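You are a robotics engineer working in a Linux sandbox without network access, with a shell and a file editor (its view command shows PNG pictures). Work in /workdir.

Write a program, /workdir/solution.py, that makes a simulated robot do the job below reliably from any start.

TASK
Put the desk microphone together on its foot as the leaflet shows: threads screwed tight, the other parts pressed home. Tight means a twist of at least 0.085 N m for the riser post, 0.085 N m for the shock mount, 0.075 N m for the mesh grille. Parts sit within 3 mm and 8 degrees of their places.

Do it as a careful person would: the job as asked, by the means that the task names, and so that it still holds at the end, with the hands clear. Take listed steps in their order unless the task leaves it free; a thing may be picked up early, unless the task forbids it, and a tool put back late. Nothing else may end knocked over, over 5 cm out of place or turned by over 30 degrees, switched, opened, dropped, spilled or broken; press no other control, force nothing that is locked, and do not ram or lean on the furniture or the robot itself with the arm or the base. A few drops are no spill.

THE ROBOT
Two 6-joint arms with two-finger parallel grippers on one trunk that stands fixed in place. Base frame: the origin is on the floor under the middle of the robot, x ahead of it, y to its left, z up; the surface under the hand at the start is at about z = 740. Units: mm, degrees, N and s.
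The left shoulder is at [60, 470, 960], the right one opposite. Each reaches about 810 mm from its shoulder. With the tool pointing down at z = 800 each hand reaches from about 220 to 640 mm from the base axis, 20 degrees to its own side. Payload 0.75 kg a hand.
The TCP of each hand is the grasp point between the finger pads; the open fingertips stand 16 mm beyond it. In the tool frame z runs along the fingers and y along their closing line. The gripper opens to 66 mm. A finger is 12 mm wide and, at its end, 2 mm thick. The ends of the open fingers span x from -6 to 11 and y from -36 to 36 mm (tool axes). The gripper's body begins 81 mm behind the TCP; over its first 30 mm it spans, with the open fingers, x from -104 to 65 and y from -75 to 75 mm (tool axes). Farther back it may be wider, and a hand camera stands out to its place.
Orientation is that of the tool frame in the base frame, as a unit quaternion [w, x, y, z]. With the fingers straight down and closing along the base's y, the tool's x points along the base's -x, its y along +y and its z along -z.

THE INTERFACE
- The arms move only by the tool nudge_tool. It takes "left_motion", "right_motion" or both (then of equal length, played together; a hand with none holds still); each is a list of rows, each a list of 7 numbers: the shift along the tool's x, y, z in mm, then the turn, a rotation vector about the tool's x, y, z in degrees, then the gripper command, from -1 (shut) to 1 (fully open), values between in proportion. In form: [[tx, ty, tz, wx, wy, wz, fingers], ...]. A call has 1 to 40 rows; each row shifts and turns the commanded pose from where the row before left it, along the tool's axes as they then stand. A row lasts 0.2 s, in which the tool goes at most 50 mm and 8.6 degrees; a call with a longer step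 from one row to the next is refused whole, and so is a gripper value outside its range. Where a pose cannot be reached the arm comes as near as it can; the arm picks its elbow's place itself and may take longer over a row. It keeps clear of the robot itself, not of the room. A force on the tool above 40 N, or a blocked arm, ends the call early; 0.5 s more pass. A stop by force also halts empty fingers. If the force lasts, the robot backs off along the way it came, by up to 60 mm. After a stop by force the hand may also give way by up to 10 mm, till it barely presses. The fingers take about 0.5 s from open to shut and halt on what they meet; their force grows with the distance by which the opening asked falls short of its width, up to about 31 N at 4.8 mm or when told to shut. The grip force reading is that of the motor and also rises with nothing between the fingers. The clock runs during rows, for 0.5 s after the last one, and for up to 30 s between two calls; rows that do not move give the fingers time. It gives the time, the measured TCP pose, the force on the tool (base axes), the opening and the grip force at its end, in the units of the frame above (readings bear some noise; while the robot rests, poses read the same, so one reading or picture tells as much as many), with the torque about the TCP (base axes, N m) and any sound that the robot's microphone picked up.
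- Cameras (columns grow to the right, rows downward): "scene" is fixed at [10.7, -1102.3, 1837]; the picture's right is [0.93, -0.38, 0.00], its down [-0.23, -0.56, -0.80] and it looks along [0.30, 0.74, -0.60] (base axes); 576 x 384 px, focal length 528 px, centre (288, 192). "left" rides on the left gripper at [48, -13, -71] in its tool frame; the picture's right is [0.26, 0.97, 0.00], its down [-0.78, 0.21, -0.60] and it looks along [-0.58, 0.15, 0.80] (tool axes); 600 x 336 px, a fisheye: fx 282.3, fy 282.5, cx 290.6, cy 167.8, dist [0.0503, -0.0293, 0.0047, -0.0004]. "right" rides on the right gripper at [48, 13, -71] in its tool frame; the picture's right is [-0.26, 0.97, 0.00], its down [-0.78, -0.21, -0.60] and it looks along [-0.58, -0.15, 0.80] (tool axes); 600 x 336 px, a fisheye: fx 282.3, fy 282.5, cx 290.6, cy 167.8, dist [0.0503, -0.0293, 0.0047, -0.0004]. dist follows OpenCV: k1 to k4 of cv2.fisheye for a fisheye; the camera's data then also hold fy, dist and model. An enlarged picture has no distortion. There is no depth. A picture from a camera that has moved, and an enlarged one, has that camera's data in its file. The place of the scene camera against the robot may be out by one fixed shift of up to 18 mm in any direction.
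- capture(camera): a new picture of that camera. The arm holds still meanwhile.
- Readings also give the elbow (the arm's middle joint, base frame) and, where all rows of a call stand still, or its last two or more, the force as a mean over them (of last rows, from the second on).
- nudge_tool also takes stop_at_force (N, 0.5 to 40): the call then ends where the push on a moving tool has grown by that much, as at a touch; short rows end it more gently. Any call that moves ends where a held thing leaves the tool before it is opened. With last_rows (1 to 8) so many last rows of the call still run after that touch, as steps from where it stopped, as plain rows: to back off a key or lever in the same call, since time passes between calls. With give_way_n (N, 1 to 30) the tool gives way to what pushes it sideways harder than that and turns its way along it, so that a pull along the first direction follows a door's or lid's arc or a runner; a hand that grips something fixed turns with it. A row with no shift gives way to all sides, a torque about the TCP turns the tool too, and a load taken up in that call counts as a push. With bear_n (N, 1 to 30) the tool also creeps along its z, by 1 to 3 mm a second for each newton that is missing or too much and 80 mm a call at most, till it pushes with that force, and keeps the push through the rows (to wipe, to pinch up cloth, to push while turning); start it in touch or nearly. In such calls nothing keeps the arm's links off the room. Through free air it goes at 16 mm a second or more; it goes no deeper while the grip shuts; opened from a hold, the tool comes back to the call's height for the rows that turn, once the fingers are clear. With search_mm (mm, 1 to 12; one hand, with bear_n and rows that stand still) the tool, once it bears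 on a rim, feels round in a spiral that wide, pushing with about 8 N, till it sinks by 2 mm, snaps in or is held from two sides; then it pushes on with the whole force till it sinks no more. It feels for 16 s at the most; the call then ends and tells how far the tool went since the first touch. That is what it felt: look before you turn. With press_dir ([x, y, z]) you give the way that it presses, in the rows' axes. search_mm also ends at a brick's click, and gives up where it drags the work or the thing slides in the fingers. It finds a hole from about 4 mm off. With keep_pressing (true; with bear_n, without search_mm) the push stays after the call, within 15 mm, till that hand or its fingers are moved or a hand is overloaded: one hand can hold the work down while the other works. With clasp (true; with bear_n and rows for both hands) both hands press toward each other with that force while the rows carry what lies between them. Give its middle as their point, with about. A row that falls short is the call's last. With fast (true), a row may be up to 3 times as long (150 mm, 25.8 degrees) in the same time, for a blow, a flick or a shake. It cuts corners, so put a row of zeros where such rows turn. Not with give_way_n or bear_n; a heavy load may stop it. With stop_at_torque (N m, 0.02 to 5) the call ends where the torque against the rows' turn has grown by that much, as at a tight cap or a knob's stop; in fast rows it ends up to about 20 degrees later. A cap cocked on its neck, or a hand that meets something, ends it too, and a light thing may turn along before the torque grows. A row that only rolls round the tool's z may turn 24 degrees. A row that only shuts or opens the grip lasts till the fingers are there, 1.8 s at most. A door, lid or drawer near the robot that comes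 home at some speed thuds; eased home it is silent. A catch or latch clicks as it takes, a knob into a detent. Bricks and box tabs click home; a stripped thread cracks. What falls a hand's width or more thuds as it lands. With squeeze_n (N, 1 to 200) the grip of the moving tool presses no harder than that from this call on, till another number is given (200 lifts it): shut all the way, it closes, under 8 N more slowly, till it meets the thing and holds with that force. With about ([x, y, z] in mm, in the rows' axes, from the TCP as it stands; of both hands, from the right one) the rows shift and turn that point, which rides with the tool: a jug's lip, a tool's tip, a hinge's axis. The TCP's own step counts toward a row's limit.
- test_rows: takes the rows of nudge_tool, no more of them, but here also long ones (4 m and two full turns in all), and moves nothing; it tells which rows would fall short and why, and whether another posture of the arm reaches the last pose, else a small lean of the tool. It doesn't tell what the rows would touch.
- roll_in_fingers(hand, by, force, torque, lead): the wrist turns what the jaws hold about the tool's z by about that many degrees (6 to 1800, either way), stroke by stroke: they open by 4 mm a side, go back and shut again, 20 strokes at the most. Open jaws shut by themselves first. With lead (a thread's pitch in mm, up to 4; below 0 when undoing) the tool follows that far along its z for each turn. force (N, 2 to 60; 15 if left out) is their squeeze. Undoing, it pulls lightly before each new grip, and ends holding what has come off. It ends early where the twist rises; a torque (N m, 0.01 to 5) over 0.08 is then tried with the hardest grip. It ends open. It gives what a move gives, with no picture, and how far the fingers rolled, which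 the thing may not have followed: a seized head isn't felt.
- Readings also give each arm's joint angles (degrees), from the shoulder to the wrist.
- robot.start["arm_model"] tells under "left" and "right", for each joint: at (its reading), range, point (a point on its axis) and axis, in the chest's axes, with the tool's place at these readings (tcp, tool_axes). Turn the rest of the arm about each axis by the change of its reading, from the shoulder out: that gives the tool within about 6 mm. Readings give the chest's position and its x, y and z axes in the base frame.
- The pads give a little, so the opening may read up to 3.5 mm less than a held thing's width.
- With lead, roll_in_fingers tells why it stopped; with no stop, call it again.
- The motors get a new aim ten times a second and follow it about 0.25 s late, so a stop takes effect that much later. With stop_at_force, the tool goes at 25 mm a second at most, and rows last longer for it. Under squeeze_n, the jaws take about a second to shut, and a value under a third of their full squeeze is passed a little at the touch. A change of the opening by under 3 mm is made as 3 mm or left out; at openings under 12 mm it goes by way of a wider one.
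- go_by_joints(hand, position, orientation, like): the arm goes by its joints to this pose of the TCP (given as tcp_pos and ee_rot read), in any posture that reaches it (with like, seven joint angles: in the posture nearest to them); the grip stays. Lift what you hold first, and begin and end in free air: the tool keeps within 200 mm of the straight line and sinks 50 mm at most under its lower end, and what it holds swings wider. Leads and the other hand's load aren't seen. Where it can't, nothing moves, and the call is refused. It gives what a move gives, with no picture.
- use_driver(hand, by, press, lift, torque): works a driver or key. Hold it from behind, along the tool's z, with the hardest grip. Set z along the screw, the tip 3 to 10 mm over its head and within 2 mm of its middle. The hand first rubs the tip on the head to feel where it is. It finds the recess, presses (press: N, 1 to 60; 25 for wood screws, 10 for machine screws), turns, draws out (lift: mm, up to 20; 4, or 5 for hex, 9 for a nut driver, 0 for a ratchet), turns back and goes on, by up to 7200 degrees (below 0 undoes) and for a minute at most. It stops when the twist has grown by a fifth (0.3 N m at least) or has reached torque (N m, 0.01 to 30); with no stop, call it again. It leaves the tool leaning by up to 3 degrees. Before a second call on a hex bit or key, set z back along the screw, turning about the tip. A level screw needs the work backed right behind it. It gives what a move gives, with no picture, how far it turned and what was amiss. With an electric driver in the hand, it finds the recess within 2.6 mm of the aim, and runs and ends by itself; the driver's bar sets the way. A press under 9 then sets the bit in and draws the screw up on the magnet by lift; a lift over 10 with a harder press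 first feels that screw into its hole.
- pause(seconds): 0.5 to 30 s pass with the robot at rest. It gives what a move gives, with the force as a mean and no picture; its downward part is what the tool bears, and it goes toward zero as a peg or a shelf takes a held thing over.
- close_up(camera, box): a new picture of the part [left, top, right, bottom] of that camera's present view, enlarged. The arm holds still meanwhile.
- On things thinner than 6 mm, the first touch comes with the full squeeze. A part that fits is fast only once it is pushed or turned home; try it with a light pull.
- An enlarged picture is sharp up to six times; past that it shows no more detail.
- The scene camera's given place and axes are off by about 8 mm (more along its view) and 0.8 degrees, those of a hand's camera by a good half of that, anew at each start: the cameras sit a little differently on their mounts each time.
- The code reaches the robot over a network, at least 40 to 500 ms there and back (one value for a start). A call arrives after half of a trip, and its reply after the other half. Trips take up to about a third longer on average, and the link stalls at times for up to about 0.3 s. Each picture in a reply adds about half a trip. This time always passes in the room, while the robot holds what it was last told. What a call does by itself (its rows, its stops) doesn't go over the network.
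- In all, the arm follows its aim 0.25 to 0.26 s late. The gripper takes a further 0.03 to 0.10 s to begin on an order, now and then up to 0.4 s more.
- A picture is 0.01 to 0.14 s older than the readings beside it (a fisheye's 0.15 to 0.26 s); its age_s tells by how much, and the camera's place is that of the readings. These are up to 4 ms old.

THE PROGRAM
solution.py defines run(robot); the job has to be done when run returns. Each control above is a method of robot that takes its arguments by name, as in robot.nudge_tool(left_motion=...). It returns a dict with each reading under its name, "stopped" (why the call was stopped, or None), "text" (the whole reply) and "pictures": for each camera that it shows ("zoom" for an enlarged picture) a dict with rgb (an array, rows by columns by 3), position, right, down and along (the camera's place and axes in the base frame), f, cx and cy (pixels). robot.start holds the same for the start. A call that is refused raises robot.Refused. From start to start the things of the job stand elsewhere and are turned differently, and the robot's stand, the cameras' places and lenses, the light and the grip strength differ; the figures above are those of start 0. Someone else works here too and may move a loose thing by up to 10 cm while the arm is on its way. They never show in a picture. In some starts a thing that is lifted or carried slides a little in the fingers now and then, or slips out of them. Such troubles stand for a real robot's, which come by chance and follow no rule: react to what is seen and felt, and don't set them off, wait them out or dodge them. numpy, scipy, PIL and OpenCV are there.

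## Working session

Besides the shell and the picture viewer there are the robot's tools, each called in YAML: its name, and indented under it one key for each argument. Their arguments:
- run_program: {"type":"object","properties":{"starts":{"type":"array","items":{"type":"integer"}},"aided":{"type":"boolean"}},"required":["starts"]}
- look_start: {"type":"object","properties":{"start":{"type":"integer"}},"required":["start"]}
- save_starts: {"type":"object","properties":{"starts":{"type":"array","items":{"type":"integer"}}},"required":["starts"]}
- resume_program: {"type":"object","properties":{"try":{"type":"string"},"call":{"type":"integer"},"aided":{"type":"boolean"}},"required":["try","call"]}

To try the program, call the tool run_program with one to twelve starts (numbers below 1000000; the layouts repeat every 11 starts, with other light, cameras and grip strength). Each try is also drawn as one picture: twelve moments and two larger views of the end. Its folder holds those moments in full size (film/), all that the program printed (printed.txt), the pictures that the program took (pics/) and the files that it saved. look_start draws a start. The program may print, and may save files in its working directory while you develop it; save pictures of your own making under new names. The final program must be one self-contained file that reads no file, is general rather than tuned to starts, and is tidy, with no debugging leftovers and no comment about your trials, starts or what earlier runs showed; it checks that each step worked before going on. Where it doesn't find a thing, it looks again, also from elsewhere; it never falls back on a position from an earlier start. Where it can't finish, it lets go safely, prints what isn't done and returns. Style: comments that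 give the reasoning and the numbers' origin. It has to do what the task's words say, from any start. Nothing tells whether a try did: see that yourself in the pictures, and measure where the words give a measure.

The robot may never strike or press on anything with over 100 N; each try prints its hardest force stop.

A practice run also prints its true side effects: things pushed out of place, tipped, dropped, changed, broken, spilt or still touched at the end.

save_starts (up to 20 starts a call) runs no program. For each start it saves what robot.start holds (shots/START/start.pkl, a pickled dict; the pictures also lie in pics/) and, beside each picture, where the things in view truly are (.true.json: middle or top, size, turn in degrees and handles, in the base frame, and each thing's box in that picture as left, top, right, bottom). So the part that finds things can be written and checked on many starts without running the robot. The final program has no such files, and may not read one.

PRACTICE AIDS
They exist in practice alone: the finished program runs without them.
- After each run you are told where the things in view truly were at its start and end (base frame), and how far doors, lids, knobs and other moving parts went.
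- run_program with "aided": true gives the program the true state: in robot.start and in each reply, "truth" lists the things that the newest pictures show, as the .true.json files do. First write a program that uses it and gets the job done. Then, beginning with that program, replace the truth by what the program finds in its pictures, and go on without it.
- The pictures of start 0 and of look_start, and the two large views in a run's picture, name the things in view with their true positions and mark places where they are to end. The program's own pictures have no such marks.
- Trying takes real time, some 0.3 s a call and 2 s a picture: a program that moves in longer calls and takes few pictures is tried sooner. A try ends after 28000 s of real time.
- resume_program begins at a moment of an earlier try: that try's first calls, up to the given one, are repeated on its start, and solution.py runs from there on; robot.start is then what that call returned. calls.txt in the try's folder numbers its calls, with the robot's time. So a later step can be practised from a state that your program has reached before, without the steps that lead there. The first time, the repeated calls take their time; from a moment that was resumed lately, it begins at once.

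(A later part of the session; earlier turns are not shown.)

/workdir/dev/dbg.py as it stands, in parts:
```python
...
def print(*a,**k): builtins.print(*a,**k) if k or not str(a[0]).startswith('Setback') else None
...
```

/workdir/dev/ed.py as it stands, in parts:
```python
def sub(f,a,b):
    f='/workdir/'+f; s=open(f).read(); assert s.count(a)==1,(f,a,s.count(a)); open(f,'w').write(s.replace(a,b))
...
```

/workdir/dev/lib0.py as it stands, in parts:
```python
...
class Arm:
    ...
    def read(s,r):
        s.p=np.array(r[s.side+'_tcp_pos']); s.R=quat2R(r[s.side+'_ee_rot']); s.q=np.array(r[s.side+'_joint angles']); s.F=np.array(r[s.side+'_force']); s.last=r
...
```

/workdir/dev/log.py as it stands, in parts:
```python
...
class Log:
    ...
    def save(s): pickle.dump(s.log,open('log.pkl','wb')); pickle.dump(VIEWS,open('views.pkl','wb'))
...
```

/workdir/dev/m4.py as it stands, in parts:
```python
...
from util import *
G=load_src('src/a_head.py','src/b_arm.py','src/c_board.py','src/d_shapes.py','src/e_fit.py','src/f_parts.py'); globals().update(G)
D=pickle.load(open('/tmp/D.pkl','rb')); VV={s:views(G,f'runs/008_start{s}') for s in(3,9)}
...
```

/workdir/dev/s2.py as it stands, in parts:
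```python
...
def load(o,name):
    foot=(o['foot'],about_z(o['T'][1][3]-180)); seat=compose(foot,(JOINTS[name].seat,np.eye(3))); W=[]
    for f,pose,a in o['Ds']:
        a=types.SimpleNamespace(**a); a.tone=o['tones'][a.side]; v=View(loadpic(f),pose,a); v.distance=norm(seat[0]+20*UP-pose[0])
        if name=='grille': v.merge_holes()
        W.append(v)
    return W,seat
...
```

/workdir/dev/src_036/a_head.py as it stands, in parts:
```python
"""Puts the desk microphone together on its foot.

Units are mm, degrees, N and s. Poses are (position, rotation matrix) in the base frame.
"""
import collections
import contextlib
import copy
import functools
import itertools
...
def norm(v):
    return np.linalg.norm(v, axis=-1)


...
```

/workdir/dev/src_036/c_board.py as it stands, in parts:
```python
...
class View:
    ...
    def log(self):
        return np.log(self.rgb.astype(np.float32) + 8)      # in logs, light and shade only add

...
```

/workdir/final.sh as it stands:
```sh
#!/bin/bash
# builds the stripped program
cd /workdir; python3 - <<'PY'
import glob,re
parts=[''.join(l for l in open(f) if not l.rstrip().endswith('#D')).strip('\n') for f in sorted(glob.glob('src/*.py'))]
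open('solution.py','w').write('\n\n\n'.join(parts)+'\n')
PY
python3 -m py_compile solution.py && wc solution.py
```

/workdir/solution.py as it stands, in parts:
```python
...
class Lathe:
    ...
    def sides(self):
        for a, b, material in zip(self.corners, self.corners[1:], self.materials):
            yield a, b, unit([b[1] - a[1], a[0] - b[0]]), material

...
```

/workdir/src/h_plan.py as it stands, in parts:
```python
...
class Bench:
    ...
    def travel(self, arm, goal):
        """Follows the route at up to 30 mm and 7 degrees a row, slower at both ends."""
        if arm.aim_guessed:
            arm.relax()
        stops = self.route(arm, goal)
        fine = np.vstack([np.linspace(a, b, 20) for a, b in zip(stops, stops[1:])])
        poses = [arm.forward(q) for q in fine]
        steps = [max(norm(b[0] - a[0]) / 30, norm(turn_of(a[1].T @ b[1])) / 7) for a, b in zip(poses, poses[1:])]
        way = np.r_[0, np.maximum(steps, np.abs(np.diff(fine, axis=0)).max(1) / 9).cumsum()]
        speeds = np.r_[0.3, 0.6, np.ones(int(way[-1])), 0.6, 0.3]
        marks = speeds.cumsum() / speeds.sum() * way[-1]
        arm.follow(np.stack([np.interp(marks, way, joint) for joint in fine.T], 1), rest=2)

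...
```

```bash
cd /workdir; cat src/g_search.py; cat dev/lint.py
```

```text
# ---------------------------------------------------------------------------------------------
# Searching pictures for a part whose place is unknown, or known only roughly
# ---------------------------------------------------------------------------------------------

FARTHEST = BOARD_HALF[0] + 10      # behind the board stands the leaflet, whose drawings mimic the parts
SPREADS = (3.0, 1.3)               # mm by which edges are smeared for the rough and the fine search


def board_tone(views, board):
    grid = board[0] + np.array([[x, y, 0] for x in range(-120, 121, 8) for y in range(-240, 241, 8)]) @ board[1].T
    pixels = [(view, view.project(grid)) for view in views]
    return np.median(np.vstack([view.sample(view.log, at[view.free(at)]) for view, at in pixels]), 0) @ TO_TONES


class Clues:
    """A view at half its size, as how much each pixel looks like each material and like an edge."""

    def __init__(self, view):
        self.view = view
        tones = view.log @ TO_TONES - view.arm.tone.astype(np.float32)
        self.tones = cv2.pyrDown(tones)
        odds = lambda mean, spread: np.exp(-0.5 * (((self.tones - np.float32(mean)) / np.float32(spread)) ** 2).sum(-1)) / np.prod(spread)
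        other = 3 + 2 * sum(odds(*tone) for tone in BACKDROP)      # 3: the odds of any odd colour
        self.colour = np.stack([1 - other / (other + odds(*tone)) for tone in TONES.values()], -1).astype(np.float16)

        def slope(blur):
            """The gradient with its angle doubled, so that both signs of an edge are the same."""
            smooth = cv2.GaussianBlur(tones * np.float32([1, 1.2, 1.4]), (0, 0), blur)
            squared = ((cv2.Sobel(smooth, -1, 1, 0) + 1j * cv2.Sobel(smooth, -1, 0, 1)) ** 2).sum(-1) / 64
            return squared, np.sqrt(np.abs(squared))

        squared, fine = slope(1.2)
        sharp = np.maximum(fine - 1.2 * slope(3.5)[1], 0) ** 2      # a shadow's rim is as steep at both blurs
        edge = squared / (fine ** 2 + 1e-9) * sharp / (sharp + 0.012 ** 2)
        edge = cv2.pyrDown(np.dstack([edge.real, edge.imag]))
        scale = view.f / 2 / max(view.distance, 120)
        self.edges = [np.clip(cv2.GaussianBlur(edge, (0, 0), s * scale) * np.hypot(1, 1.4 * s * scale), -1, 1).astype(np.float16)
                      for s in SPREADS]
        self.usable = view.hidden[::2, ::2] == 0
        self.usable[[0, -1]] = self.usable[:, [0, -1]] = False

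    def telling(self, name):
        """How much each pixel has one of a part's telling colours."""
        return self.colour[..., [material in TELLING[name] for material in TONES]].max(-1).astype(np.float32)

    def free_of(self, bench, name, near, within):
        """The pixels that tell of a part: what other parts cover, or hide, speaks neither for it nor against it.
        The foot's disc shines like steel, so it is free only for a part sought right there, and its own tone is struck out."""
        by_foot = (near is not None and "black" not in TELLING[name]
                   and norm((near - bench.poses["foot"][0])[:2]) + within < DISC[0] + 35)
        if by_foot:
            disc = self.view.cover(bench.shapes["foot"].lumps[:1], bench.poses["foot"])[::2, ::2] * self.usable
            if disc.any():
                alike = norm((self.tones - np.median(self.tones[disc > 0], 0)) / [0.3, 0.1, 0.05]) < 1
                self.colour[alike & (cv2.dilate(disc, np.ones((9, 9))) > 0)] = 0
        return self.usable & ~bench.covered(self.view, but=name, disc=not by_foot)[::2, ::2]

    def index(self, pixels):
        u, v = np.moveaxis(np.clip(pixels / 2 + 0.5, 0, np.array(self.usable.shape[::-1]) - 1).astype(np.int32), -1, 0)
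        return v, u


def likeness(shape, middles, axes, clues, usable, level):
    """How well many poses of a shape, given by its middle and axes, explain the views: the share
    of its lines that lie on edges plus the share of its surface that has its colour."""
    sums, weights = np.zeros((2, len(middles))), np.full((2, len(middles)), 0.3)      # little seen, little believed
    for clue, free in zip(clues, usable):
        view = clue.view
        sight = view.pose[0] - middles
        near = np.flatnonzero(view.shows(view.project(middles), -20) & (norm(sight) < 480))
        if not len(near):
            continue
        R, points, materials = shape.aspects(axes[near], unit(sight[near]))
        pixels = view.project(points @ R.transpose(0, 2, 1) + middles[near, None])
        lines, ends, faces = np.split(pixels, 3, 1)
        along = (ends - lines) @ [1, 1j]
        along = along ** 2 / (np.abs(along) ** 2 + 1e-9)
        lines, faces = clue.index(lines), clue.index(faces)
        edge = clue.edges[level][lines]
        found = -edge[..., 0] * along.real - edge[..., 1] * along.imag, clue.colour[(*faces, materials)]
        closeness = np.minimum(1, 250 / norm(sight[near])) ** 2
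        for k, seen in enumerate((free[lines], free[faces])):
            sums[k, near] += closeness * (found[k] * seen).mean(1)
            weights[k, near] += closeness * seen.mean(1)
    return (sums / weights).T @ [1, 0.6]


def likeness_at(shape, pose, clues, usable):
    return likeness(shape, (pose[0] + pose[1] @ shape.middle)[None], pose[1][None], clues, usable, 1)[0]


def resting_axes(name):
    """The ways a part may come to rest on a flat top."""
    tilts = {"foot": (0,), "filter": (90,), "mount": (0, 57, 180)}.get(name, (0, 90, 180))
    return np.array([about_z(yaw) @ turn([tilt, 0, 0]) for tilt in tilts
                     for yaw in (range(0, 360, 15) if tilt % 180 or name == "foot" else [0])])


def search(bench, name, views, near=None, within=0.0):
    """The likeliest poses of a part, anywhere or within some distance of a point, each with its score; the best first."""
    shape = bench.shapes[name]
    clues = [view.clues for view in views]
    usable = [clue.free_of(bench, name, near, within) for clue in clues]
    pitch = 4 if 0 < within < 30 else 6
    spots = np.array([[x, y, 0.0] for x in range(200, 760, pitch) for y in range(-460, 461, pitch)])
    spots = spots[(bench.on_board(spots)[:, 0] < FARTHEST) & (True if near is None else norm((spots - near)[:, :2]) < within)]
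    spots[:, 2] = bench.bed(spots, name)
    # Only places that show one of the part's telling colours are worth trying.
    votes, counts = np.zeros(len(spots)), np.full(len(spots), 0.5)
    for clue, free in zip(clues, usable):
        at = clue.index(clue.view.project(spots + 15 * UP))
        seen = free[at] & (norm(spots - clue.view.pose[0]) < 480)
        votes += seen * cv2.blur(clue.telling(name), (7, 7))[at]
        counts += seen
    promise = votes / counts
    spots = spots[np.argsort(-promise)[:700 if name in ("foot", "filter") else 350]]
    axes = resting_axes(name)
    hull = shape.hull - shape.middle
    middles = (spots[:, None] - (axes[:, 2] @ hull.T).min(1)[:, None] * UP).reshape(-1, 3)
    axes = np.tile(axes, (len(spots), 1, 1))
    scores = np.concatenate([likeness(shape, middles[i:i + 2000], axes[i:i + 2000], clues, usable, 0)
                             for i in range(0, len(axes), 2000)] or [[]])
    chance = np.random.default_rng(0)

    def shaken(middle, R):
        """Shakes a pose into place, which also finds a part that leans on an edge."""
        for size in np.geomspace(4, 0.6, 9):
            steps = chance.normal(size=(2, 90, 3)) * size * (np.arange(90) > 0)[:, None]
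            tried = middle + steps[0], Rotation.from_rotvec(1.4 * steps[1] / shape.radius).as_matrix() @ R
            points = tried[0][:, None] + hull @ tried[1].transpose(0, 2, 1)
            gap = (points[..., 2] - bench.bed(points, name)).min(1)
            afloat = np.maximum(0, gap - (12 if name == "filter" else 2))      # the filter has its rests
            astray = afloat + np.maximum(0, -2 - gap) + np.maximum(0, bench.on_board(tried[0])[:, 0] - FARTHEST)
            score = likeness(shape, *tried, clues, usable, int(size < 1.8)) - 0.02 * astray
            middle, R = (each[score.argmax()] for each in tried)
        return score.max(), middle, R

    found = []
    for _ in range(min(8, len(scores))):
        best = scores.argmax()
        found.append(shaken(middles[best], axes[best]))
        scores[(norm(middles - middles[best]) < 12) & (norm(axes - axes[best]).max(1) < 0.7)] = -1
    return [((middle - R @ shape.middle, R), score) for score, middle, R in sorted(found, key=lambda item: -item[0])]


def measure(bench, name, views):
    """The exact pose of a part in close views of where it should be, its score, and its edges' support."""
    shape = bench.shapes[name]
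    found = search(bench, name, views, bench.middle(name), 20)
    if not found:
        return None, 0.0, 0.0
    best, score = found[0]
    if name == "foot":
        pose, _ = fit_pose(shape, best, views, (5, 5, 3, 5, 5, 1))
        pose, support = fit_pose(shape, find_socket(shape, pose, views), views, (2, 2, 2, 2, 2, 2))
        return pose, score, support
    # A part looks much the same end for end, or slid along itself, so it is also tried so.
    guesses, lines = [], []
    for (p, R), other in found:
        if other > score - 0.15 and all(abs(R[:, 2] @ line) < 0.94 for line in lines):
            lines.append(R[:, 2])
            for flip, slid in itertools.product((0, 180), (0, -6, 6, -12, 12)):
                axes = R @ about_y(flip)
                guesses.append((p + R @ (shape.middle + slid * UP) - axes @ shape.middle, axes))
    clues = [view.clues for view in views]
    usable = [clue.free_of(bench, name, bench.middle(name), 20) for clue in clues]
    # What shows the part's colour close round it should lie within its outline.
    coloured = []
    for clue, free in zip(clues, usable):
        near = np.zeros(free.shape, np.uint8)
        centre = clue.view.project(best[0] + best[1] @ shape.middle) / 2
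        cv2.circle(near, centre.astype(int), int((shape.radius + 12) * clue.view.f / 2 / clue.view.distance), 1, -1)
        coloured.append(clue.telling(name) * free * near)

    def merit(fit):
        pose, support = fit
        within = sum((colour * clue.view.cover(shape.lumps, pose)[::2, ::2]).sum() for clue, colour in zip(clues, coloured))
        return support + 0.8 * likeness_at(shape, pose, clues, usable) + within / (sum(colour.sum() for colour in coloured) + 1)

    pose, support = max((fit_pose(shape, guess, views, (5, 5, 3, 5, 5, 8)) for guess in guesses), key=merit)
    return pose, score, support


def find_socket(shape, pose, views):
    """Turns the foot's pose about its axis till two marks match: the socket's dark slot, and the
    maker's name in white across from it. The socket itself is black on black, and hardly shows."""
    row = lambda half, ys, z: np.array([[x, y, z] for y in ys for x in np.linspace(-half, half, 9)])
    name, slot = row(13, (-45, -43, -41), 12), row(4.5, (49, 50, 51), 31)
    marks = [(1, name, row(13, (-52, -53, -54), 12), row(13, (-32, -33, -34), 12)),
             (-1, slot, row(8, (44, 44.5, 45), 32), row(8, (55, 55.5, 56), 32))]
    turns = np.array([about_z(yaw) for yaw in range(0, 360, 2)])
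    stem = Shape(*(piece for piece in shape.pieces if isinstance(piece, Lathe)))
    scores = np.zeros(len(turns))
    for view, (sign, *patches) in itertools.product(views, marks):
        points = np.einsum("tij,pnj->ptni", turns, np.array(patches))
        pixels = view.project(points @ pose[1].T + pose[0])
        shows = view.free(pixels) & stem.seen(points.reshape(-1, 3), (view.pose[0] - pose[0]) @ pose[1]).reshape(pixels.shape[:-1])
        tones = sign * view.sample(view.blurred(2).mean(-1), pixels)
        contrast = ((tones[0] - tones[1:].max(0)) * shows.all(0)).mean(-1)
        scores += np.clip(contrast, -0.1, 0.6)
    return pose[0], pose[1] @ turns[scores.argmax()]
import ast,builtins,sys,collections
src=open('/workdir/solution.py').read(); T=ast.parse(src)
loads=collections.Counter(n.id for n in ast.walk(T) if isinstance(n,ast.Name) and isinstance(n.ctx,ast.Load))
attrs=collections.Counter(n.attr for n in ast.walk(T) if isinstance(n,ast.Attribute) and isinstance(n.ctx,ast.Load))
stores={n.id for n in ast.walk(T) if isinstance(n,ast.Name) and isinstance(n.ctx,ast.Store)}|{a.arg for a in ast.walk(T) if isinstance(a,ast.arg)}
defs={n.name for n in ast.walk(T) if isinstance(n,(ast.FunctionDef,ast.ClassDef))}
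imps={(a.asname or a.name) for n in ast.walk(T) if isinstance(n,(ast.Import,ast.ImportFrom)) for a in n.names}
exc={n.name for n in ast.walk(T) if isinstance(n,ast.ExceptHandler) and n.name}
print('undefined',[n for n in loads if n not in stores|defs|imps|exc and not hasattr(builtins,n)])
print('unused defs',[n for n in defs|imps if not loads[n] and not attrs[n]])
print('unused globals',[t.id for n in T.body if isinstance(n,ast.Assign) for t in ast.walk(n) if isinstance(t,ast.Name) and isinstance(t.ctx,ast.Store) and not loads[t.id]])
print('unused attrs',{n.attr for n in ast.walk(T) if isinstance(n,ast.Attribute) and isinstance(n.ctx,ast.Store) and not attrs[n.attr]})
for f in ast.walk(T):
    if isinstance(f,ast.FunctionDef):
        L={n.id for n in ast.walk(f) if isinstance(n,ast.Name) and isinstance(n.ctx,ast.Load)}
        S={n.id for n in ast.walk(f) if isinstance(n,ast.Name) and isinstance(n.ctx,ast.Store)}|{a.arg for a in ast.walk(f) if isinstance(a,ast.arg)}
        if S-L-{'_','self'}: print(f.name,f.lineno,S-L-{'_','self'})
print('long lines',[(i+1,len(l)) for i,l in enumerate(src.split('\n')) if len(l)>140])
```

```bash
cd /workdir; python3 - <<'E'
import pickle,numpy as np
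L=pickle.load(open('runs/045_start83/log.pkl','rb'))
for i in range(342,360):
    n,kw,r=L[i]
    print(i,n,r.get('left_tcp_pos'),r.get('left_force'),r.get('left_joint angles'),(r.get('stopped') or '')[:20], len(kw.get('left_motion',[])))
E
ls runs/045_start83/pics | grep png | sed -n 80,86p
```

```text
342 nudge_tool [600.9, 45.1, 818.8] [0.2, 0.6, 2.0] [36.3, 52.6, 0.0, 67.1, 33.4, 11.9, -57.6]  24
343 close_up None None None  0
344 nudge_tool [614.7, 23.7, 793.6] [-14.3, 9.1, 4.3] [37.0, 60.7, 0.0, 55.9, 26.0, 14.7, -49.7]  6
345 nudge_tool [616.3, 23.5, 791.9] [-14.7, 6.7, 5.3] [36.9, 61.2, 0.0, 55.0, 26.4, 15.1, -50.1]  3
346 nudge_tool [628.4, 8.3, 777.6] [-16.5, 11.0, 5.9] [37.4, 68.2, 0.0, 43.7, 19.3, 18.8, -42.3]  7
347 nudge_tool [628.6, 7.9, 777.6] [-17.5, 11.3, 4.8] [37.5, 68.3, 0.0, 43.3, 18.1, 19.1, -41.1]  3
348 nudge_tool [625.0, 7.1, 803.3] [19.5, -13.7, -8.0] [37.8, 64.9, 0.0, 44.4, 15.3, 22.3, -38.1]  9
349 nudge_tool [624.0, 6.6, 806.8] [-8.4, 6.4, 0.0] [37.9, 64.5, 0.0, 44.7, 14.8, 22.6, -37.7] stopped in row 6 (le 28
350 go_by_joints [623.5, 6.3, 806.4] [-0.2, 0.3, -1.6] [37.9, 64.5, 0.0, 44.6, 15.0, 22.8, -37.9]  0
351 nudge_tool [621.9, 7.5, 842.5] [1.2, -1.6, -8.5] [37.9, 60.7, 0.0, 44.6, 12.5, 27.5, -34.9]  13
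352 close_up None None None  0
353 nudge_tool [623.3, 7.3, 853.8] [-10.4, 7.7, -1.8] [37.9, 59.8, 0.0, 44.5, 11.8, 27.9, -34.4] stopped in row 6 (le 27
354 go_by_joints [622.9, 7.0, 853.8] [0.2, -0.6, -0.5] [37.9, 59.8, 0.0, 44.4, 12.1, 28.1, -34.6]  0
355 nudge_tool [621.5, 8.4, 889.1] [-1.9, 2.0, -7.8] [37.9, 57.4, 0.0, 41.7, 9.9, 34.2, -32.1]  13
356 close_up None None None  0
357 nudge_tool [404.7, 205.0, 815.4] [-1.3, -0.2, 0.1] [32.2, 53.8, 0.0, 59.5, 12.2, 104.1, 19.5]  22
358 close_up None None None  0
359 nudge_tool [405.1, 204.4, 813.5] [-0.9, 0.8, 0.0] [32.2, 54.3, 0.0, 59.1, 12.2, 104.3, 19.3]  7
378_zoom.png
381_zoom.png
383_zoom.png
385_zoom.png
387_zoom.png
397_zoom.png
401_zoom.png
```

```bash
cd /workdir; python3 - <<'E'
import pickle,glob,numpy as np
for f in sorted(glob.glob('runs/0[34]*/log.pkl')):
    if f[5:8]<'036': continue
    L=pickle.load(open(f,'rb'))
    for i,(n,kw,r) in enumerate(L):
        st=r.get('stopped') or ''
        if 'force on the tool' in st:
            side='left' if 'left hand' in st else 'right'
            rows=np.array(kw.get(side+'_motion',[[0]*7]))
            try: k=int(st.split('row ')[1].split()[0])
            except: k=1
            sp=np.linalg.norm(rows[max(0,k-3):k,:3],axis=1).max()
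            if r[side+'_tcp_pos'][0]>350 or sp>4:
                print(f[5:16],i,side[0],'row',k,'/',len(rows),'v%.0f'%sp,st.split('at ')[1][:4],r[side+'_tcp_pos'],r[side+'_force'],np.delete(r[side+'_joint angles'],2).round(),r[side+'_gripper_width'])
E
```

```text
036_start61 330 l row 5 / 28 v29 40 N [626.3, 8.7, 812.3] [-0.4, -0.5, -1.8] [ 37.  65.  42.  22.  26. -41.] 37.1
037_start68 534 l row 1 / 3 v0 40 N [357.0, 175.8, 755.0] [-0.4, 1.8, 5.2] [  32.   34.  109.   42.   42. -116.] 36.5
037_start73 179 l row 5 / 29 v28 40 N [324.9, -25.2, 789.8] [2.9, -5.9, -4.1] [60. 64. 37.  4. 88. 13.] 18.9
037_start78 903 l row 5 / 37 v28 40 N [337.7, 5.6, 818.5] [-6.9, 6.5, -3.9] [48. 55. 54. 33. 83. 70.] 5.3
039_start71 97 r row 6 / 6 v5 52 N [286.0, -245.0, 775.2] [-1.2, -1.6, 7.0] [ 33.  22. 125.  28.  42.  59.] 38.7
039_start71 135 r row 8 / 9 v4 40 N [335.4, -41.1, 808.8] [-1.5, -0.3, 3.5] [59. 37. 84. -6. 52. 41.] 38.1
039_start71 154 r row 7 / 7 v5 42 N [288.0, -223.1, 776.2] [-0.8, -0.1, 4.8] [  44.   21.  123.   10.   37. -106.] 38.4
045_start83 349 l row 6 / 28 v29 40 N [624.0, 6.6, 806.8] [-8.4, 6.4, 0.0] [ 38.  64.  45.  15.  23. -38.] 37.1
045_start83 353 l row 6 / 27 v29 40 N [623.3, 7.3, 853.8] [-10.4, 7.7, -1.8] [ 38.  60.  44.  12.  28. -34.] 37.1
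```

```bash
cd /workdir; python3 - <<'E'
exec(open('/workdir/dev/ed.py').read())
h='src/h_plan.py'
sub(h,'''        way = np.r_[0, np.maximum(steps, np.abs(np.diff(fine, axis=0)).max(1) / 9).cumsum()]
''','''        # With the elbow under 60 degrees, the joints' friction at full speed may read as the 40 N that stop the robot.
        slowness = np.clip((90 - fine[1:, 2]) / 20, 1, 2.5)
        way = np.r_[0, (slowness * np.maximum(steps, np.abs(np.diff(fine, axis=0)).max(1) / 9)).cumsum()]
''')
sub('src/a_head.py','''"""Puts the desk microphone together on its foot.

''','''"""Puts the desk microphone together on its foot.

The arms read some degrees off, so both are first calibrated on the grid of the project board. The parts
are then found by fitting their shapes to pictures from the hands' cameras, and the foot is slid within
reach of both hands. In the leaflet's order each part is stood up, put on, screwed tight or pressed home,
and checked by feel and from two sides. After a setback the things are looked for anew.

''')
bar='# '+'-'*93+'\n'
for f,t in (('src/e_fit.py','Fitting a shape to the edges in pictures'),('src/f_parts.py',"The microphone's parts")):
    s=open(f).read(); open(f,'w').write(bar+'# '+t+'\n'+bar+'\n'+s)
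E
head -12 src/e_fit.py; head -8 src/f_parts.py; ./final.sh; python3 dev/lint.py; grep -n "#D\|say(\|truth\|open(" solution.py; printf "11\n17\n" | xargs -P 2 -n 1 python3 dev/fake.py; cp solution.py dev/final_046.py
```

```text
# ---------------------------------------------------------------------------------------------
# Fitting a shape to the edges in pictures
# ---------------------------------------------------------------------------------------------

def find_edges(view, pixels, across, reach, scale):
    """Edges in the picture across the expected lines: their offsets in pixels, and how clear they
    are from 0 to 1. Reach is in mm, scale in pixels per mm."""
    step = max(0.8, reach * scale / 12)
    offsets = step * np.arange(-14, 15)
    along = across[:, ::-1] * [1, -1]
    spread = max(1.5, 0.6 * scale) * np.linspace(-1.5, 1.5, 4)      # evens out grain and the mesh's holes
    places = pixels[:, None, None] + offsets[:, None, None] * across[:, None, None] + spread[:, None] * along[:, None, None]
# ---------------------------------------------------------------------------------------------
# The microphone's parts
# ---------------------------------------------------------------------------------------------

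# Brightness, warmth and greenness of a colour in logs. They are taken against the board's colour
# in the same camera, which cancels the light and the camera's cast.
TO_TONES = np.array([[1 / 3, 1 / 3, 1 / 3], [1, 0, -1], [-0.5, 1, -0.5]], np.float32).T
# Their mean and spread for each material, measured in pictures under a dozen different lights.
  2228  15706 119506 solution.py
undefined []
unused defs ['run']
unused globals []
unused attrs set()
long lines []
17 12s 2197 footL1 riseR4 riseR0 mounL0 bodyL4 bodyL0 capsR0 grilR0 grilR0 foamR0 filtR4 filtR0
11 19s 2475 footL1 riseR2 riseR0 mounL3 bodyL0 bodyL1 bodyL0 capsL0 grilL4 grilL2 grilL0 foamR0 filtR7 filtR0
```

run_program:
  starts: [92,93,94,95,96,97,98,99,100,101,102,103]

```text
start 92: the program ran to its end; ended at 1713 s after 731 calls; force stops 0; side effects: none; picture: runs/046_start92/film.png
truly, at the start (base frame, mm): stand foot middle [477.0, -87.0, 764.0], turned 75.0 degrees; riser post middle [534.0, 84.0, 758.0], turned -94.0 degrees; shock mount middle [450.0, 187.0, 767.0], turned 104.0 degrees; microphone body middle [676.0, 110.0, 767.0], turned -146.0 degrees; microphone capsule middle [546.0, 248.0, 753.0], turned -30.0 degrees; mesh grille middle [374.0, -345.0, 760.0], turned -47.0 degrees; foam windscreen middle [539.0, -245.0, 778.0], turned -79.0 degrees; pop filter middle [643.0, -148.0, 765.0], turned 0.0 degrees; beige project board middle [565.0, -30.0, 750.0], turned -90.0 degrees
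truly, at the end (base frame, mm): stand foot middle [306.0, 7.0, 756.0], turned 35.0 degrees; riser post middle [306.0, 7.0, 784.0], turned -5.0 degrees; shock mount middle [306.0, 7.0, 817.0], turned 36.0 degrees; microphone body middle [306.0, 7.0, 849.0], turned 114.0 degrees; microphone capsule middle [306.0, 7.0, 891.0], turned 171.0 degrees; mesh grille middle [306.0, 7.0, 903.0], turned -45.0 degrees; foam windscreen middle [306.0, 7.0, 919.0], turned -45.0 degrees; pop filter middle [335.0, -35.0, 853.0], turned -147.0 degrees; teal t-shirt middle [580.0, 720.0, 742.0], its own corners (two of the hem, then the upper outer ends) [[212.0, 969.0, 742.0], [213.0, 471.0, 742.0], [762.0, 358.0, 741.0], [761.0, 1082.0, 741.0]], the middle of its top edge [893.0, 720.0, 742.0], 100% lying open
Setback: the left arm was stopped: stopped in row 14 (left hand): the held thing left the tool; the commanded pose is now the measured one.
Setback: the left arm was stopped: stopped in row 9 (left hand): the held thing left the tool; the commanded pose is now the measured one.
The microphone is put together.

start 93: the program ran to its end; ended at 1933 s after 807 calls; force stops 0; side effects: none; picture: runs/046_start93/film.png
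truly, at the start (base frame, mm): stand foot middle [429.0, 42.0, 763.0], turned 140.0 degrees; riser post middle [592.0, 307.0, 758.0], turned -104.0 degrees; shock mount middle [471.0, 256.0, 767.0], turned -42.0 degrees; microphone body middle [664.0, 230.0, 767.0], turned 110.0 degrees; microphone capsule middle [483.0, 177.0, 763.0], turned -126.0 degrees; mesh grille middle [549.0, -122.0, 768.0], turned 115.0 degrees; foam windscreen middle [421.0, -159.0, 775.0], turned 120.0 degrees; pop filter middle [643.0, -48.0, 765.0], turned 0.0 degrees; beige project board middle [565.0, 70.0, 750.0], turned -90.0 degrees
truly, at the end (base frame, mm): stand foot middle [301.0, 13.0, 756.0], turned 27.0 degrees; riser post middle [301.0, 13.0, 784.0], turned 58.0 degrees; shock mount middle [301.0, 13.0, 817.0], turned -146.0 degrees; microphone body middle [301.0, 13.0, 849.0], turned -56.0 degrees; microphone capsule middle [301.0, 13.0, 890.0], turned -145.0 degrees; mesh grille middle [301.0, 13.0, 903.0], turned -168.0 degrees; foam windscreen middle [301.0, 13.0, 919.0], turned 138.0 degrees; pop filter middle [324.0, -32.0, 853.0], turned -152.0 degrees
Setback: the left arm was stopped: stopped in row 5 (left hand): the held thing left the tool; the commanded pose is now the measured one.
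The microphone is put together.

start 94: the program ran to its end; ended at 1836 s after 699 calls; force stops 0; side effects: none; picture: runs/046_start94/film.png
truly, at the start (base frame, mm): stand foot middle [442.0, 11.0, 763.0], turned -5.0 degrees; riser post middle [520.0, -171.0, 758.0], turned 107.0 degrees; shock mount middle [483.0, 160.0, 767.0], turned 145.0 degrees; microphone body middle [644.0, 7.0, 767.0], turned -147.0 degrees; microphone capsule middle [577.0, -209.0, 763.0], turned -11.0 degrees; mesh grille middle [447.0, -274.0, 768.0], turned 120.0 degrees; foam windscreen middle [541.0, -337.0, 770.0], turned -153.0 degrees; pop filter middle [650.0, -176.0, 765.0], turned -1.0 degrees; beige project board middle [574.0, -57.0, 750.0], turned -91.0 degrees; microphone leaflet middle [833.0, -188.0, 873.0], turned -87.0 degrees
truly, at the end (base frame, mm): stand foot middle [306.0, 5.0, 756.0], turned 14.0 degrees; riser post middle [306.0, 5.0, 784.0], turned 142.0 degrees; shock mount middle [306.0, 5.0, 817.0], turned 31.0 degrees; microphone body middle [306.0, 5.0, 849.0], turned -48.0 degrees; mesh grille middle [306.0, 5.0, 903.0], turned 179.0 degrees; foam windscreen middle [306.0, 5.0, 919.0], turned -111.0 degrees; pop filter middle [319.0, -44.0, 853.0], turned -164.0 degrees; teal t-shirt middle [580.0, 670.0, 742.0], its own corners (two of the hem, then the upper outer ends) [[213.0, 919.0, 742.0], [213.0, 421.0, 742.0], [763.0, 308.0, 741.0], [762.0, 1032.0, 741.0]], the middle of its top edge [893.0, 670.0, 742.0], 100% lying open
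Setback: the foot is not where it was.
The microphone is put together.

start 95: the program ran to its end; ended at 1628 s after 727 calls; force stops 0; side effects: none; picture: runs/046_start95/film.png
truly, at the start (base frame, mm): stand foot middle [455.0, 66.0, 764.0], turned 87.0 degrees; riser post middle [348.0, 164.0, 750.0], turned -24.0 degrees; shock mount middle [448.0, 290.0, 767.0], turned -63.0 degrees; microphone body middle [675.0, 132.0, 767.0], turned -91.0 degrees; microphone capsule middle [576.0, 279.0, 763.0], turned -39.0 degrees; mesh grille middle [446.0, -146.0, 768.0], turned 31.0 degrees; foam windscreen middle [551.0, -77.0, 778.0], turned -153.0 degrees; pop filter middle [643.0, -48.0, 765.0], turned 0.0 degrees; beige project board middle [565.0, 70.0, 750.0], turned -90.0 degrees
truly, at the end (base frame, mm): stand foot middle [297.0, 12.0, 756.0], turned 28.0 degrees; riser post middle [297.0, 12.0, 784.0], turned -16.0 degrees; shock mount middle [297.0, 12.0, 817.0], turned -127.0 degrees; microphone body middle [297.0, 12.0, 849.0], turned 18.0 degrees; microphone capsule middle [297.0, 12.0, 891.0], turned -82.0 degrees; mesh grille middle [297.0, 12.0, 903.0], turned -89.0 degrees; foam windscreen middle [297.0, 12.0, 919.0], turned -85.0 degrees; pop filter middle [321.0, -33.0, 853.0], turned -152.0 degrees
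Setback: the right arm was stopped: stopped in row 24 (right hand): the held thing left the tool; the commanded pose is now the measured one.
The microphone is put together.

start 96: the program ran to its end; ended at 1794 s after 734 calls; force stops 0; side effects: none; picture: runs/046_start96/film.png
truly, at the start (base frame, mm): stand foot middle [389.0, 137.0, 764.0], turned 81.0 degrees; riser post middle [305.0, 332.0, 750.0], turned -175.0 degrees; shock mount middle [526.0, 196.0, 767.0], turned -69.0 degrees; microphone body middle [535.0, 294.0, 767.0], turned -107.0 degrees; microphone capsule middle [394.0, 24.0, 763.0], turned 95.0 degrees; mesh grille middle [453.0, 0.0, 774.0], turned -90.0 degrees; foam windscreen middle [401.0, -147.0, 775.0], turned -141.0 degrees; pop filter middle [593.0, 2.0, 765.0], turned 0.0 degrees; beige project board middle [515.0, 120.0, 750.0], turned -90.0 degrees; microphone leaflet middle [783.0, 60.0, 873.0], turned -85.0 degrees
truly, at the end (base frame, mm): stand foot middle [298.0, 12.0, 756.0], turned 32.0 degrees; riser post middle [298.0, 12.0, 784.0], turned -34.0 degrees; shock mount middle [298.0, 12.0, 817.0], turned -143.0 degrees; microphone body middle [298.0, 12.0, 849.0], turned 17.0 degrees; microphone capsule middle [298.0, 12.0, 890.0], turned 80.0 degrees; mesh grille middle [298.0, 12.0, 903.0], turned -128.0 degrees; foam windscreen middle [298.0, 12.0, 919.0], turned -127.0 degrees; pop filter middle [325.0, -32.0, 853.0], turned -148.0 degrees
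Setback: the foam is not where it was.
The microphone is put together.

start 97: the program ran to its end; ended at 1756 s after 738 calls; force stops 0; side effects: none; picture: runs/046_start97/film.png
truly, at the start (base frame, mm): stand foot middle [493.0, -50.0, 764.0], turned 180.0 degrees; riser post middle [481.0, 56.0, 758.0], turned -172.0 degrees; shock mount middle [564.0, 189.0, 767.0], turned -93.0 degrees; microphone body middle [680.0, 183.0, 767.0], turned 101.0 degrees; microphone capsule middle [482.0, 233.0, 755.0], turned -156.0 degrees; mesh grille middle [490.0, -182.0, 768.0], turned 83.0 degrees; foam windscreen middle [491.0, -292.0, 776.0], turned 162.0 degrees; pop filter middle [643.0, -148.0, 765.0], turned 0.0 degrees; beige project board middle [565.0, -30.0, 750.0], turned -90.0 degrees
truly, at the end (base frame, mm): stand foot middle [298.0, -10.0, 756.0], turned 22.0 degrees; riser post middle [298.0, -10.0, 784.0], turned 94.0 degrees; shock mount middle [298.0, -10.0, 817.0], turned -153.0 degrees; microphone body middle [298.0, -10.0, 849.0], turned 28.0 degrees; microphone capsule middle [298.0, -10.0, 890.0], turned -141.0 degrees; mesh grille middle [298.0, -10.0, 903.0], turned -43.0 degrees; foam windscreen middle [298.0, -10.0, 919.0], turned -46.0 degrees; pop filter middle [317.0, -58.0, 853.0], turned -158.0 degrees; teal t-shirt middle [580.0, 720.0, 742.0], its own corners (two of the hem, then the upper outer ends) [[213.0, 969.0, 742.0], [213.0, 471.0, 742.0], [763.0, 358.0, 741.0], [762.0, 1082.0, 741.0]], the middle of its top edge [893.0, 720.0, 742.0], 100% lying open
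Setback: the foam doesn't lie in the fingers as it should.
Setback: the foam is not to be seen on the microphone.
The microphone is put together.

start 98: the program ran to its end; ended at 1686 s after 706 calls; force stops 0; side effects: none; picture: runs/046_start98/film.png
truly, at the start (base frame, mm): stand foot middle [529.0, -27.0, 764.0], turned -91.0 degrees; riser post middle [489.0, 131.0, 758.0], turned 111.0 degrees; shock mount middle [510.0, 216.0, 767.0], turned -111.0 degrees; microphone body middle [592.0, 183.0, 767.0], turned -78.0 degrees; microphone capsule middle [426.0, -140.0, 753.0], turned 90.0 degrees; mesh grille middle [522.0, -170.0, 768.0], turned -92.0 degrees; foam windscreen middle [487.0, -254.0, 778.0], turned -111.0 degrees; pop filter middle [645.0, -147.0, 765.0], turned -1.0 degrees; beige project board middle [569.0, -28.0, 750.0], turned -91.0 degrees
truly, at the end (base frame, mm): stand foot middle [292.0, 18.0, 756.0], turned 18.0 degrees; riser post middle [292.0, 18.0, 784.0], turned -150.0 degrees; shock mount middle [292.0, 18.0, 817.0], turned 178.0 degrees; microphone body middle [292.0, 18.0, 849.0], turned -121.0 degrees; microphone capsule middle [293.0, 19.0, 891.0], turned 63.0 degrees; foam windscreen middle [292.0, 18.0, 919.0], turned -80.0 degrees; pop filter middle [308.0, -30.0, 853.0], turned -161.0 degrees; teal t-shirt middle [580.0, 720.0, 742.0], its own corners (two of the hem, then the upper outer ends) [[213.0, 969.0, 742.0], [213.0, 471.0, 742.0], [763.0, 358.0, 741.0], [762.0, 1082.0, 741.0]], the middle of its top edge [893.0, 720.0, 742.0], 100% lying open
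The microphone is put together.

start 99: the program ran to its end; ended at 1642 s after 743 calls; force stops 1, the hardest at 40 N; side effects: none; picture: runs/046_start99/film.png
truly, at the start (base frame, mm): stand foot middle [525.0, 70.0, 764.0], turned -90.0 degrees; riser post middle [427.0, -121.0, 755.0], turned -179.0 degrees; shock mount middle [454.0, 341.0, 761.0], turned 71.0 degrees; microphone body middle [642.0, 237.0, 767.0], turned -129.0 degrees; microphone capsule middle [456.0, 190.0, 763.0], turned -116.0 degrees; mesh grille middle [477.0, -59.0, 768.0], turned -115.0 degrees; foam windscreen middle [473.0, -178.0, 778.0], turned 180.0 degrees; pop filter middle [643.0, -48.0, 765.0], turned 0.0 degrees; beige project board middle [565.0, 70.0, 750.0], turned -90.0 degrees
truly, at the end (base frame, mm): stand foot middle [309.0, 15.0, 756.0], turned 25.0 degrees; riser post middle [309.0, 15.0, 784.0], turned -42.0 degrees; shock mount middle [309.0, 15.0, 817.0], turned 88.0 degrees; microphone body middle [309.0, 15.0, 849.0], turned -101.0 degrees; microphone capsule middle [309.0, 15.0, 890.0], turned -129.0 degrees; mesh grille middle [309.0, 15.0, 903.0], turned -162.0 degrees; foam windscreen middle [309.0, 15.0, 919.0], turned -133.0 degrees; pop filter middle [330.0, -31.0, 853.0], turned -155.0 degrees
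Setback: the filter can't be brought to its place as it is held.
The microphone is put together.

start 100: the program ran to its end; ended at 1705 s after 741 calls; force stops 0; side effects: none; picture: runs/046_start100/film.png
truly, at the start (base frame, mm): stand foot middle [479.0, 67.0, 764.0], turned 167.0 degrees; riser post middle [643.0, 329.0, 755.0], turned 89.0 degrees; shock mount middle [445.0, 281.0, 767.0], turned 41.0 degrees; microphone body middle [635.0, 201.0, 767.0], turned -167.0 degrees; microphone capsule middle [564.0, -105.0, 763.0], turned -13.0 degrees; mesh grille middle [367.0, -90.0, 760.0], turned 87.0 degrees; foam windscreen middle [535.0, -195.0, 775.0], turned -104.0 degrees; pop filter middle [643.0, -48.0, 765.0], turned 0.0 degrees; beige project board middle [565.0, 70.0, 750.0], turned -90.0 degrees
truly, at the end (base frame, mm): stand foot middle [302.0, 6.0, 756.0], turned 33.0 degrees; riser post middle [302.0, 6.0, 784.0], turned -31.0 degrees; shock mount middle [302.0, 6.0, 817.0], turned -145.0 degrees; microphone body middle [302.0, 6.0, 849.0], turned -68.0 degrees; mesh grille middle [302.0, 6.0, 903.0], turned -99.0 degrees; foam windscreen middle [302.0, 6.0, 919.0], turned -129.0 degrees; pop filter middle [330.0, -37.0, 853.0], turned -147.0 degrees
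The microphone is put together.

start 101: the program ran to its end; ended at 1770 s after 746 calls; force stops 0; side effects: none; picture: runs/046_start101/film.png
truly, at the start (base frame, mm): stand foot middle [459.0, 90.0, 764.0], turned -1.0 degrees; riser post middle [455.0, -24.0, 758.0], turned 121.0 degrees; shock mount middle [533.0, 266.0, 767.0], turned 129.0 degrees; microphone body middle [667.0, 90.0, 767.0], turned -180.0 degrees; microphone capsule middle [567.0, 67.0, 763.0], turned 174.0 degrees; mesh grille middle [507.0, -168.0, 768.0], turned -68.0 degrees; foam windscreen middle [423.0, -139.0, 775.0], turned -111.0 degrees; pop filter middle [643.0, -48.0, 765.0], turned 0.0 degrees; beige project board middle [565.0, 70.0, 750.0], turned -90.0 degrees
truly, at the end (base frame, mm): stand foot middle [299.0, 21.0, 756.0], turned 16.0 degrees; riser post middle [299.0, 21.0, 784.0], turned 7.0 degrees; shock mount middle [299.0, 21.0, 817.0], turned -131.0 degrees; microphone body middle [299.0, 21.0, 849.0], turned 20.0 degrees; microphone capsule middle [299.0, 21.0, 890.0], turned 59.0 degrees; mesh grille middle [299.0, 21.0, 903.0], turned 101.0 degrees; foam windscreen middle [299.0, 21.0, 919.0], turned -49.0 degrees; pop filter middle [313.0, -28.0, 853.0], turned -164.0 degrees
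The microphone is put together.

start 102: the program ran to its end; ended at 1510 s after 692 calls; force stops 0; side effects: none; picture: runs/046_start102/film.png
truly, at the start (base frame, mm): stand foot middle [426.0, 118.0, 764.0], turned -172.0 degrees; riser post middle [512.0, 345.0, 758.0], turned -1.0 degrees; shock mount middle [397.0, 320.0, 767.0], turned 151.0 degrees; microphone body middle [619.0, 302.0, 767.0], turned 151.0 degrees; microphone capsule middle [503.0, 244.0, 763.0], turned 85.0 degrees; mesh grille middle [334.0, 19.0, 760.0], turned -156.0 degrees; foam windscreen middle [505.0, -43.0, 778.0], turned 19.0 degrees; pop filter middle [591.0, 7.0, 765.0], turned -1.0 degrees; beige project board middle [515.0, 126.0, 750.0], turned -91.0 degrees
truly, at the end (base frame, mm): stand foot middle [297.0, 14.0, 756.0], turned 31.0 degrees; riser post middle [297.0, 14.0, 784.0], turned -167.0 degrees; shock mount middle [297.0, 14.0, 817.0], turned 139.0 degrees; microphone body middle [297.0, 14.0, 849.0], turned -101.0 degrees; microphone capsule middle [297.0, 14.0, 891.0], turned 51.0 degrees; mesh grille middle [297.0, 14.0, 903.0], turned -130.0 degrees; foam windscreen middle [297.0, 14.0, 919.0], turned 16.0 degrees; pop filter middle [324.0, -30.0, 853.0], turned -148.0 degrees
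The microphone is put together.

start 103: the program ran to its end; ended at 1640 s after 717 calls; force stops 0; side effects: none; picture: runs/046_start103/film.png
truly, at the start (base frame, mm): stand foot middle [477.0, -87.0, 764.0], turned 75.0 degrees; riser post middle [534.0, 84.0, 758.0], turned -94.0 degrees; shock mount middle [450.0, 187.0, 767.0], turned 104.0 degrees; microphone body middle [676.0, 109.0, 767.0], turned -146.0 degrees; microphone capsule middle [547.0, 248.0, 753.0], turned -30.0 degrees; mesh grille middle [374.0, -345.0, 760.0], turned -47.0 degrees; foam windscreen middle [539.0, -245.0, 778.0], turned -79.0 degrees; pop filter middle [643.0, -148.0, 765.0], turned 0.0 degrees; beige project board middle [565.0, -30.0, 750.0], turned -90.0 degrees
truly, at the end (base frame, mm): stand foot middle [307.0, 2.0, 756.0], turned 33.0 degrees; riser post middle [307.0, 2.0, 784.0], turned -45.0 degrees; shock mount middle [307.0, 2.0, 817.0], turned 67.0 degrees; microphone body middle [307.0, 2.0, 849.0], turned -128.0 degrees; microphone capsule middle [307.0, 1.0, 891.0], turned 59.0 degrees; mesh grille middle [307.0, 2.0, 903.0], turned 26.0 degrees; pop filter middle [334.0, -41.0, 853.0], turned -149.0 degrees; teal t-shirt middle [580.0, 720.0, 742.0], its own corners (two of the hem, then the upper outer ends) [[213.0, 969.0, 742.0], [213.0, 471.0, 742.0], [763.0, 358.0, 741.0], [762.0, 1082.0, 741.0]], the middle of its top edge [893.0, 720.0, 742.0], 100% lying open
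Setback: the mount is not where it was.
The microphone is put together.
```

```bash
cd /workdir; python3 -c "
from PIL import Image, ImageDraw
import glob,numpy as np
W=Image.new('RGB',(1500,1000)); D=ImageDraw.Draw(W)
for k,s in enumerate(range(92,104)):
    fs=sorted(glob.glob(f'runs/046_start{s}/pics/*.png'),key=lambda f:int(f.split('/')[-1].split('_')[0]))[-40:]
    sel=[]
    for f in fs:
        a=np.asarray(Image.open(f).convert('RGB')).astype(float)
        o=((a[...,0]>1.5*a[...,1])&(a[...,1]>1.4*a[...,2])&(a[...,0]>60)).mean()
        if o>0.03: sel.append(f)
    for j,f in enumerate([sel[-1],fs[-1]]):
        x,y=((2*k+j)%6)*250,((2*k+j)//6)*250
        W.paste(Image.open(f).convert('RGB').resize((250,250)),(x,y)); D.text((x+3,y+3),f'{s} '+f.split('/')[-1],fill='yellow')
W.save('/tmp/ends.png')"
```

```text
(no output)
```

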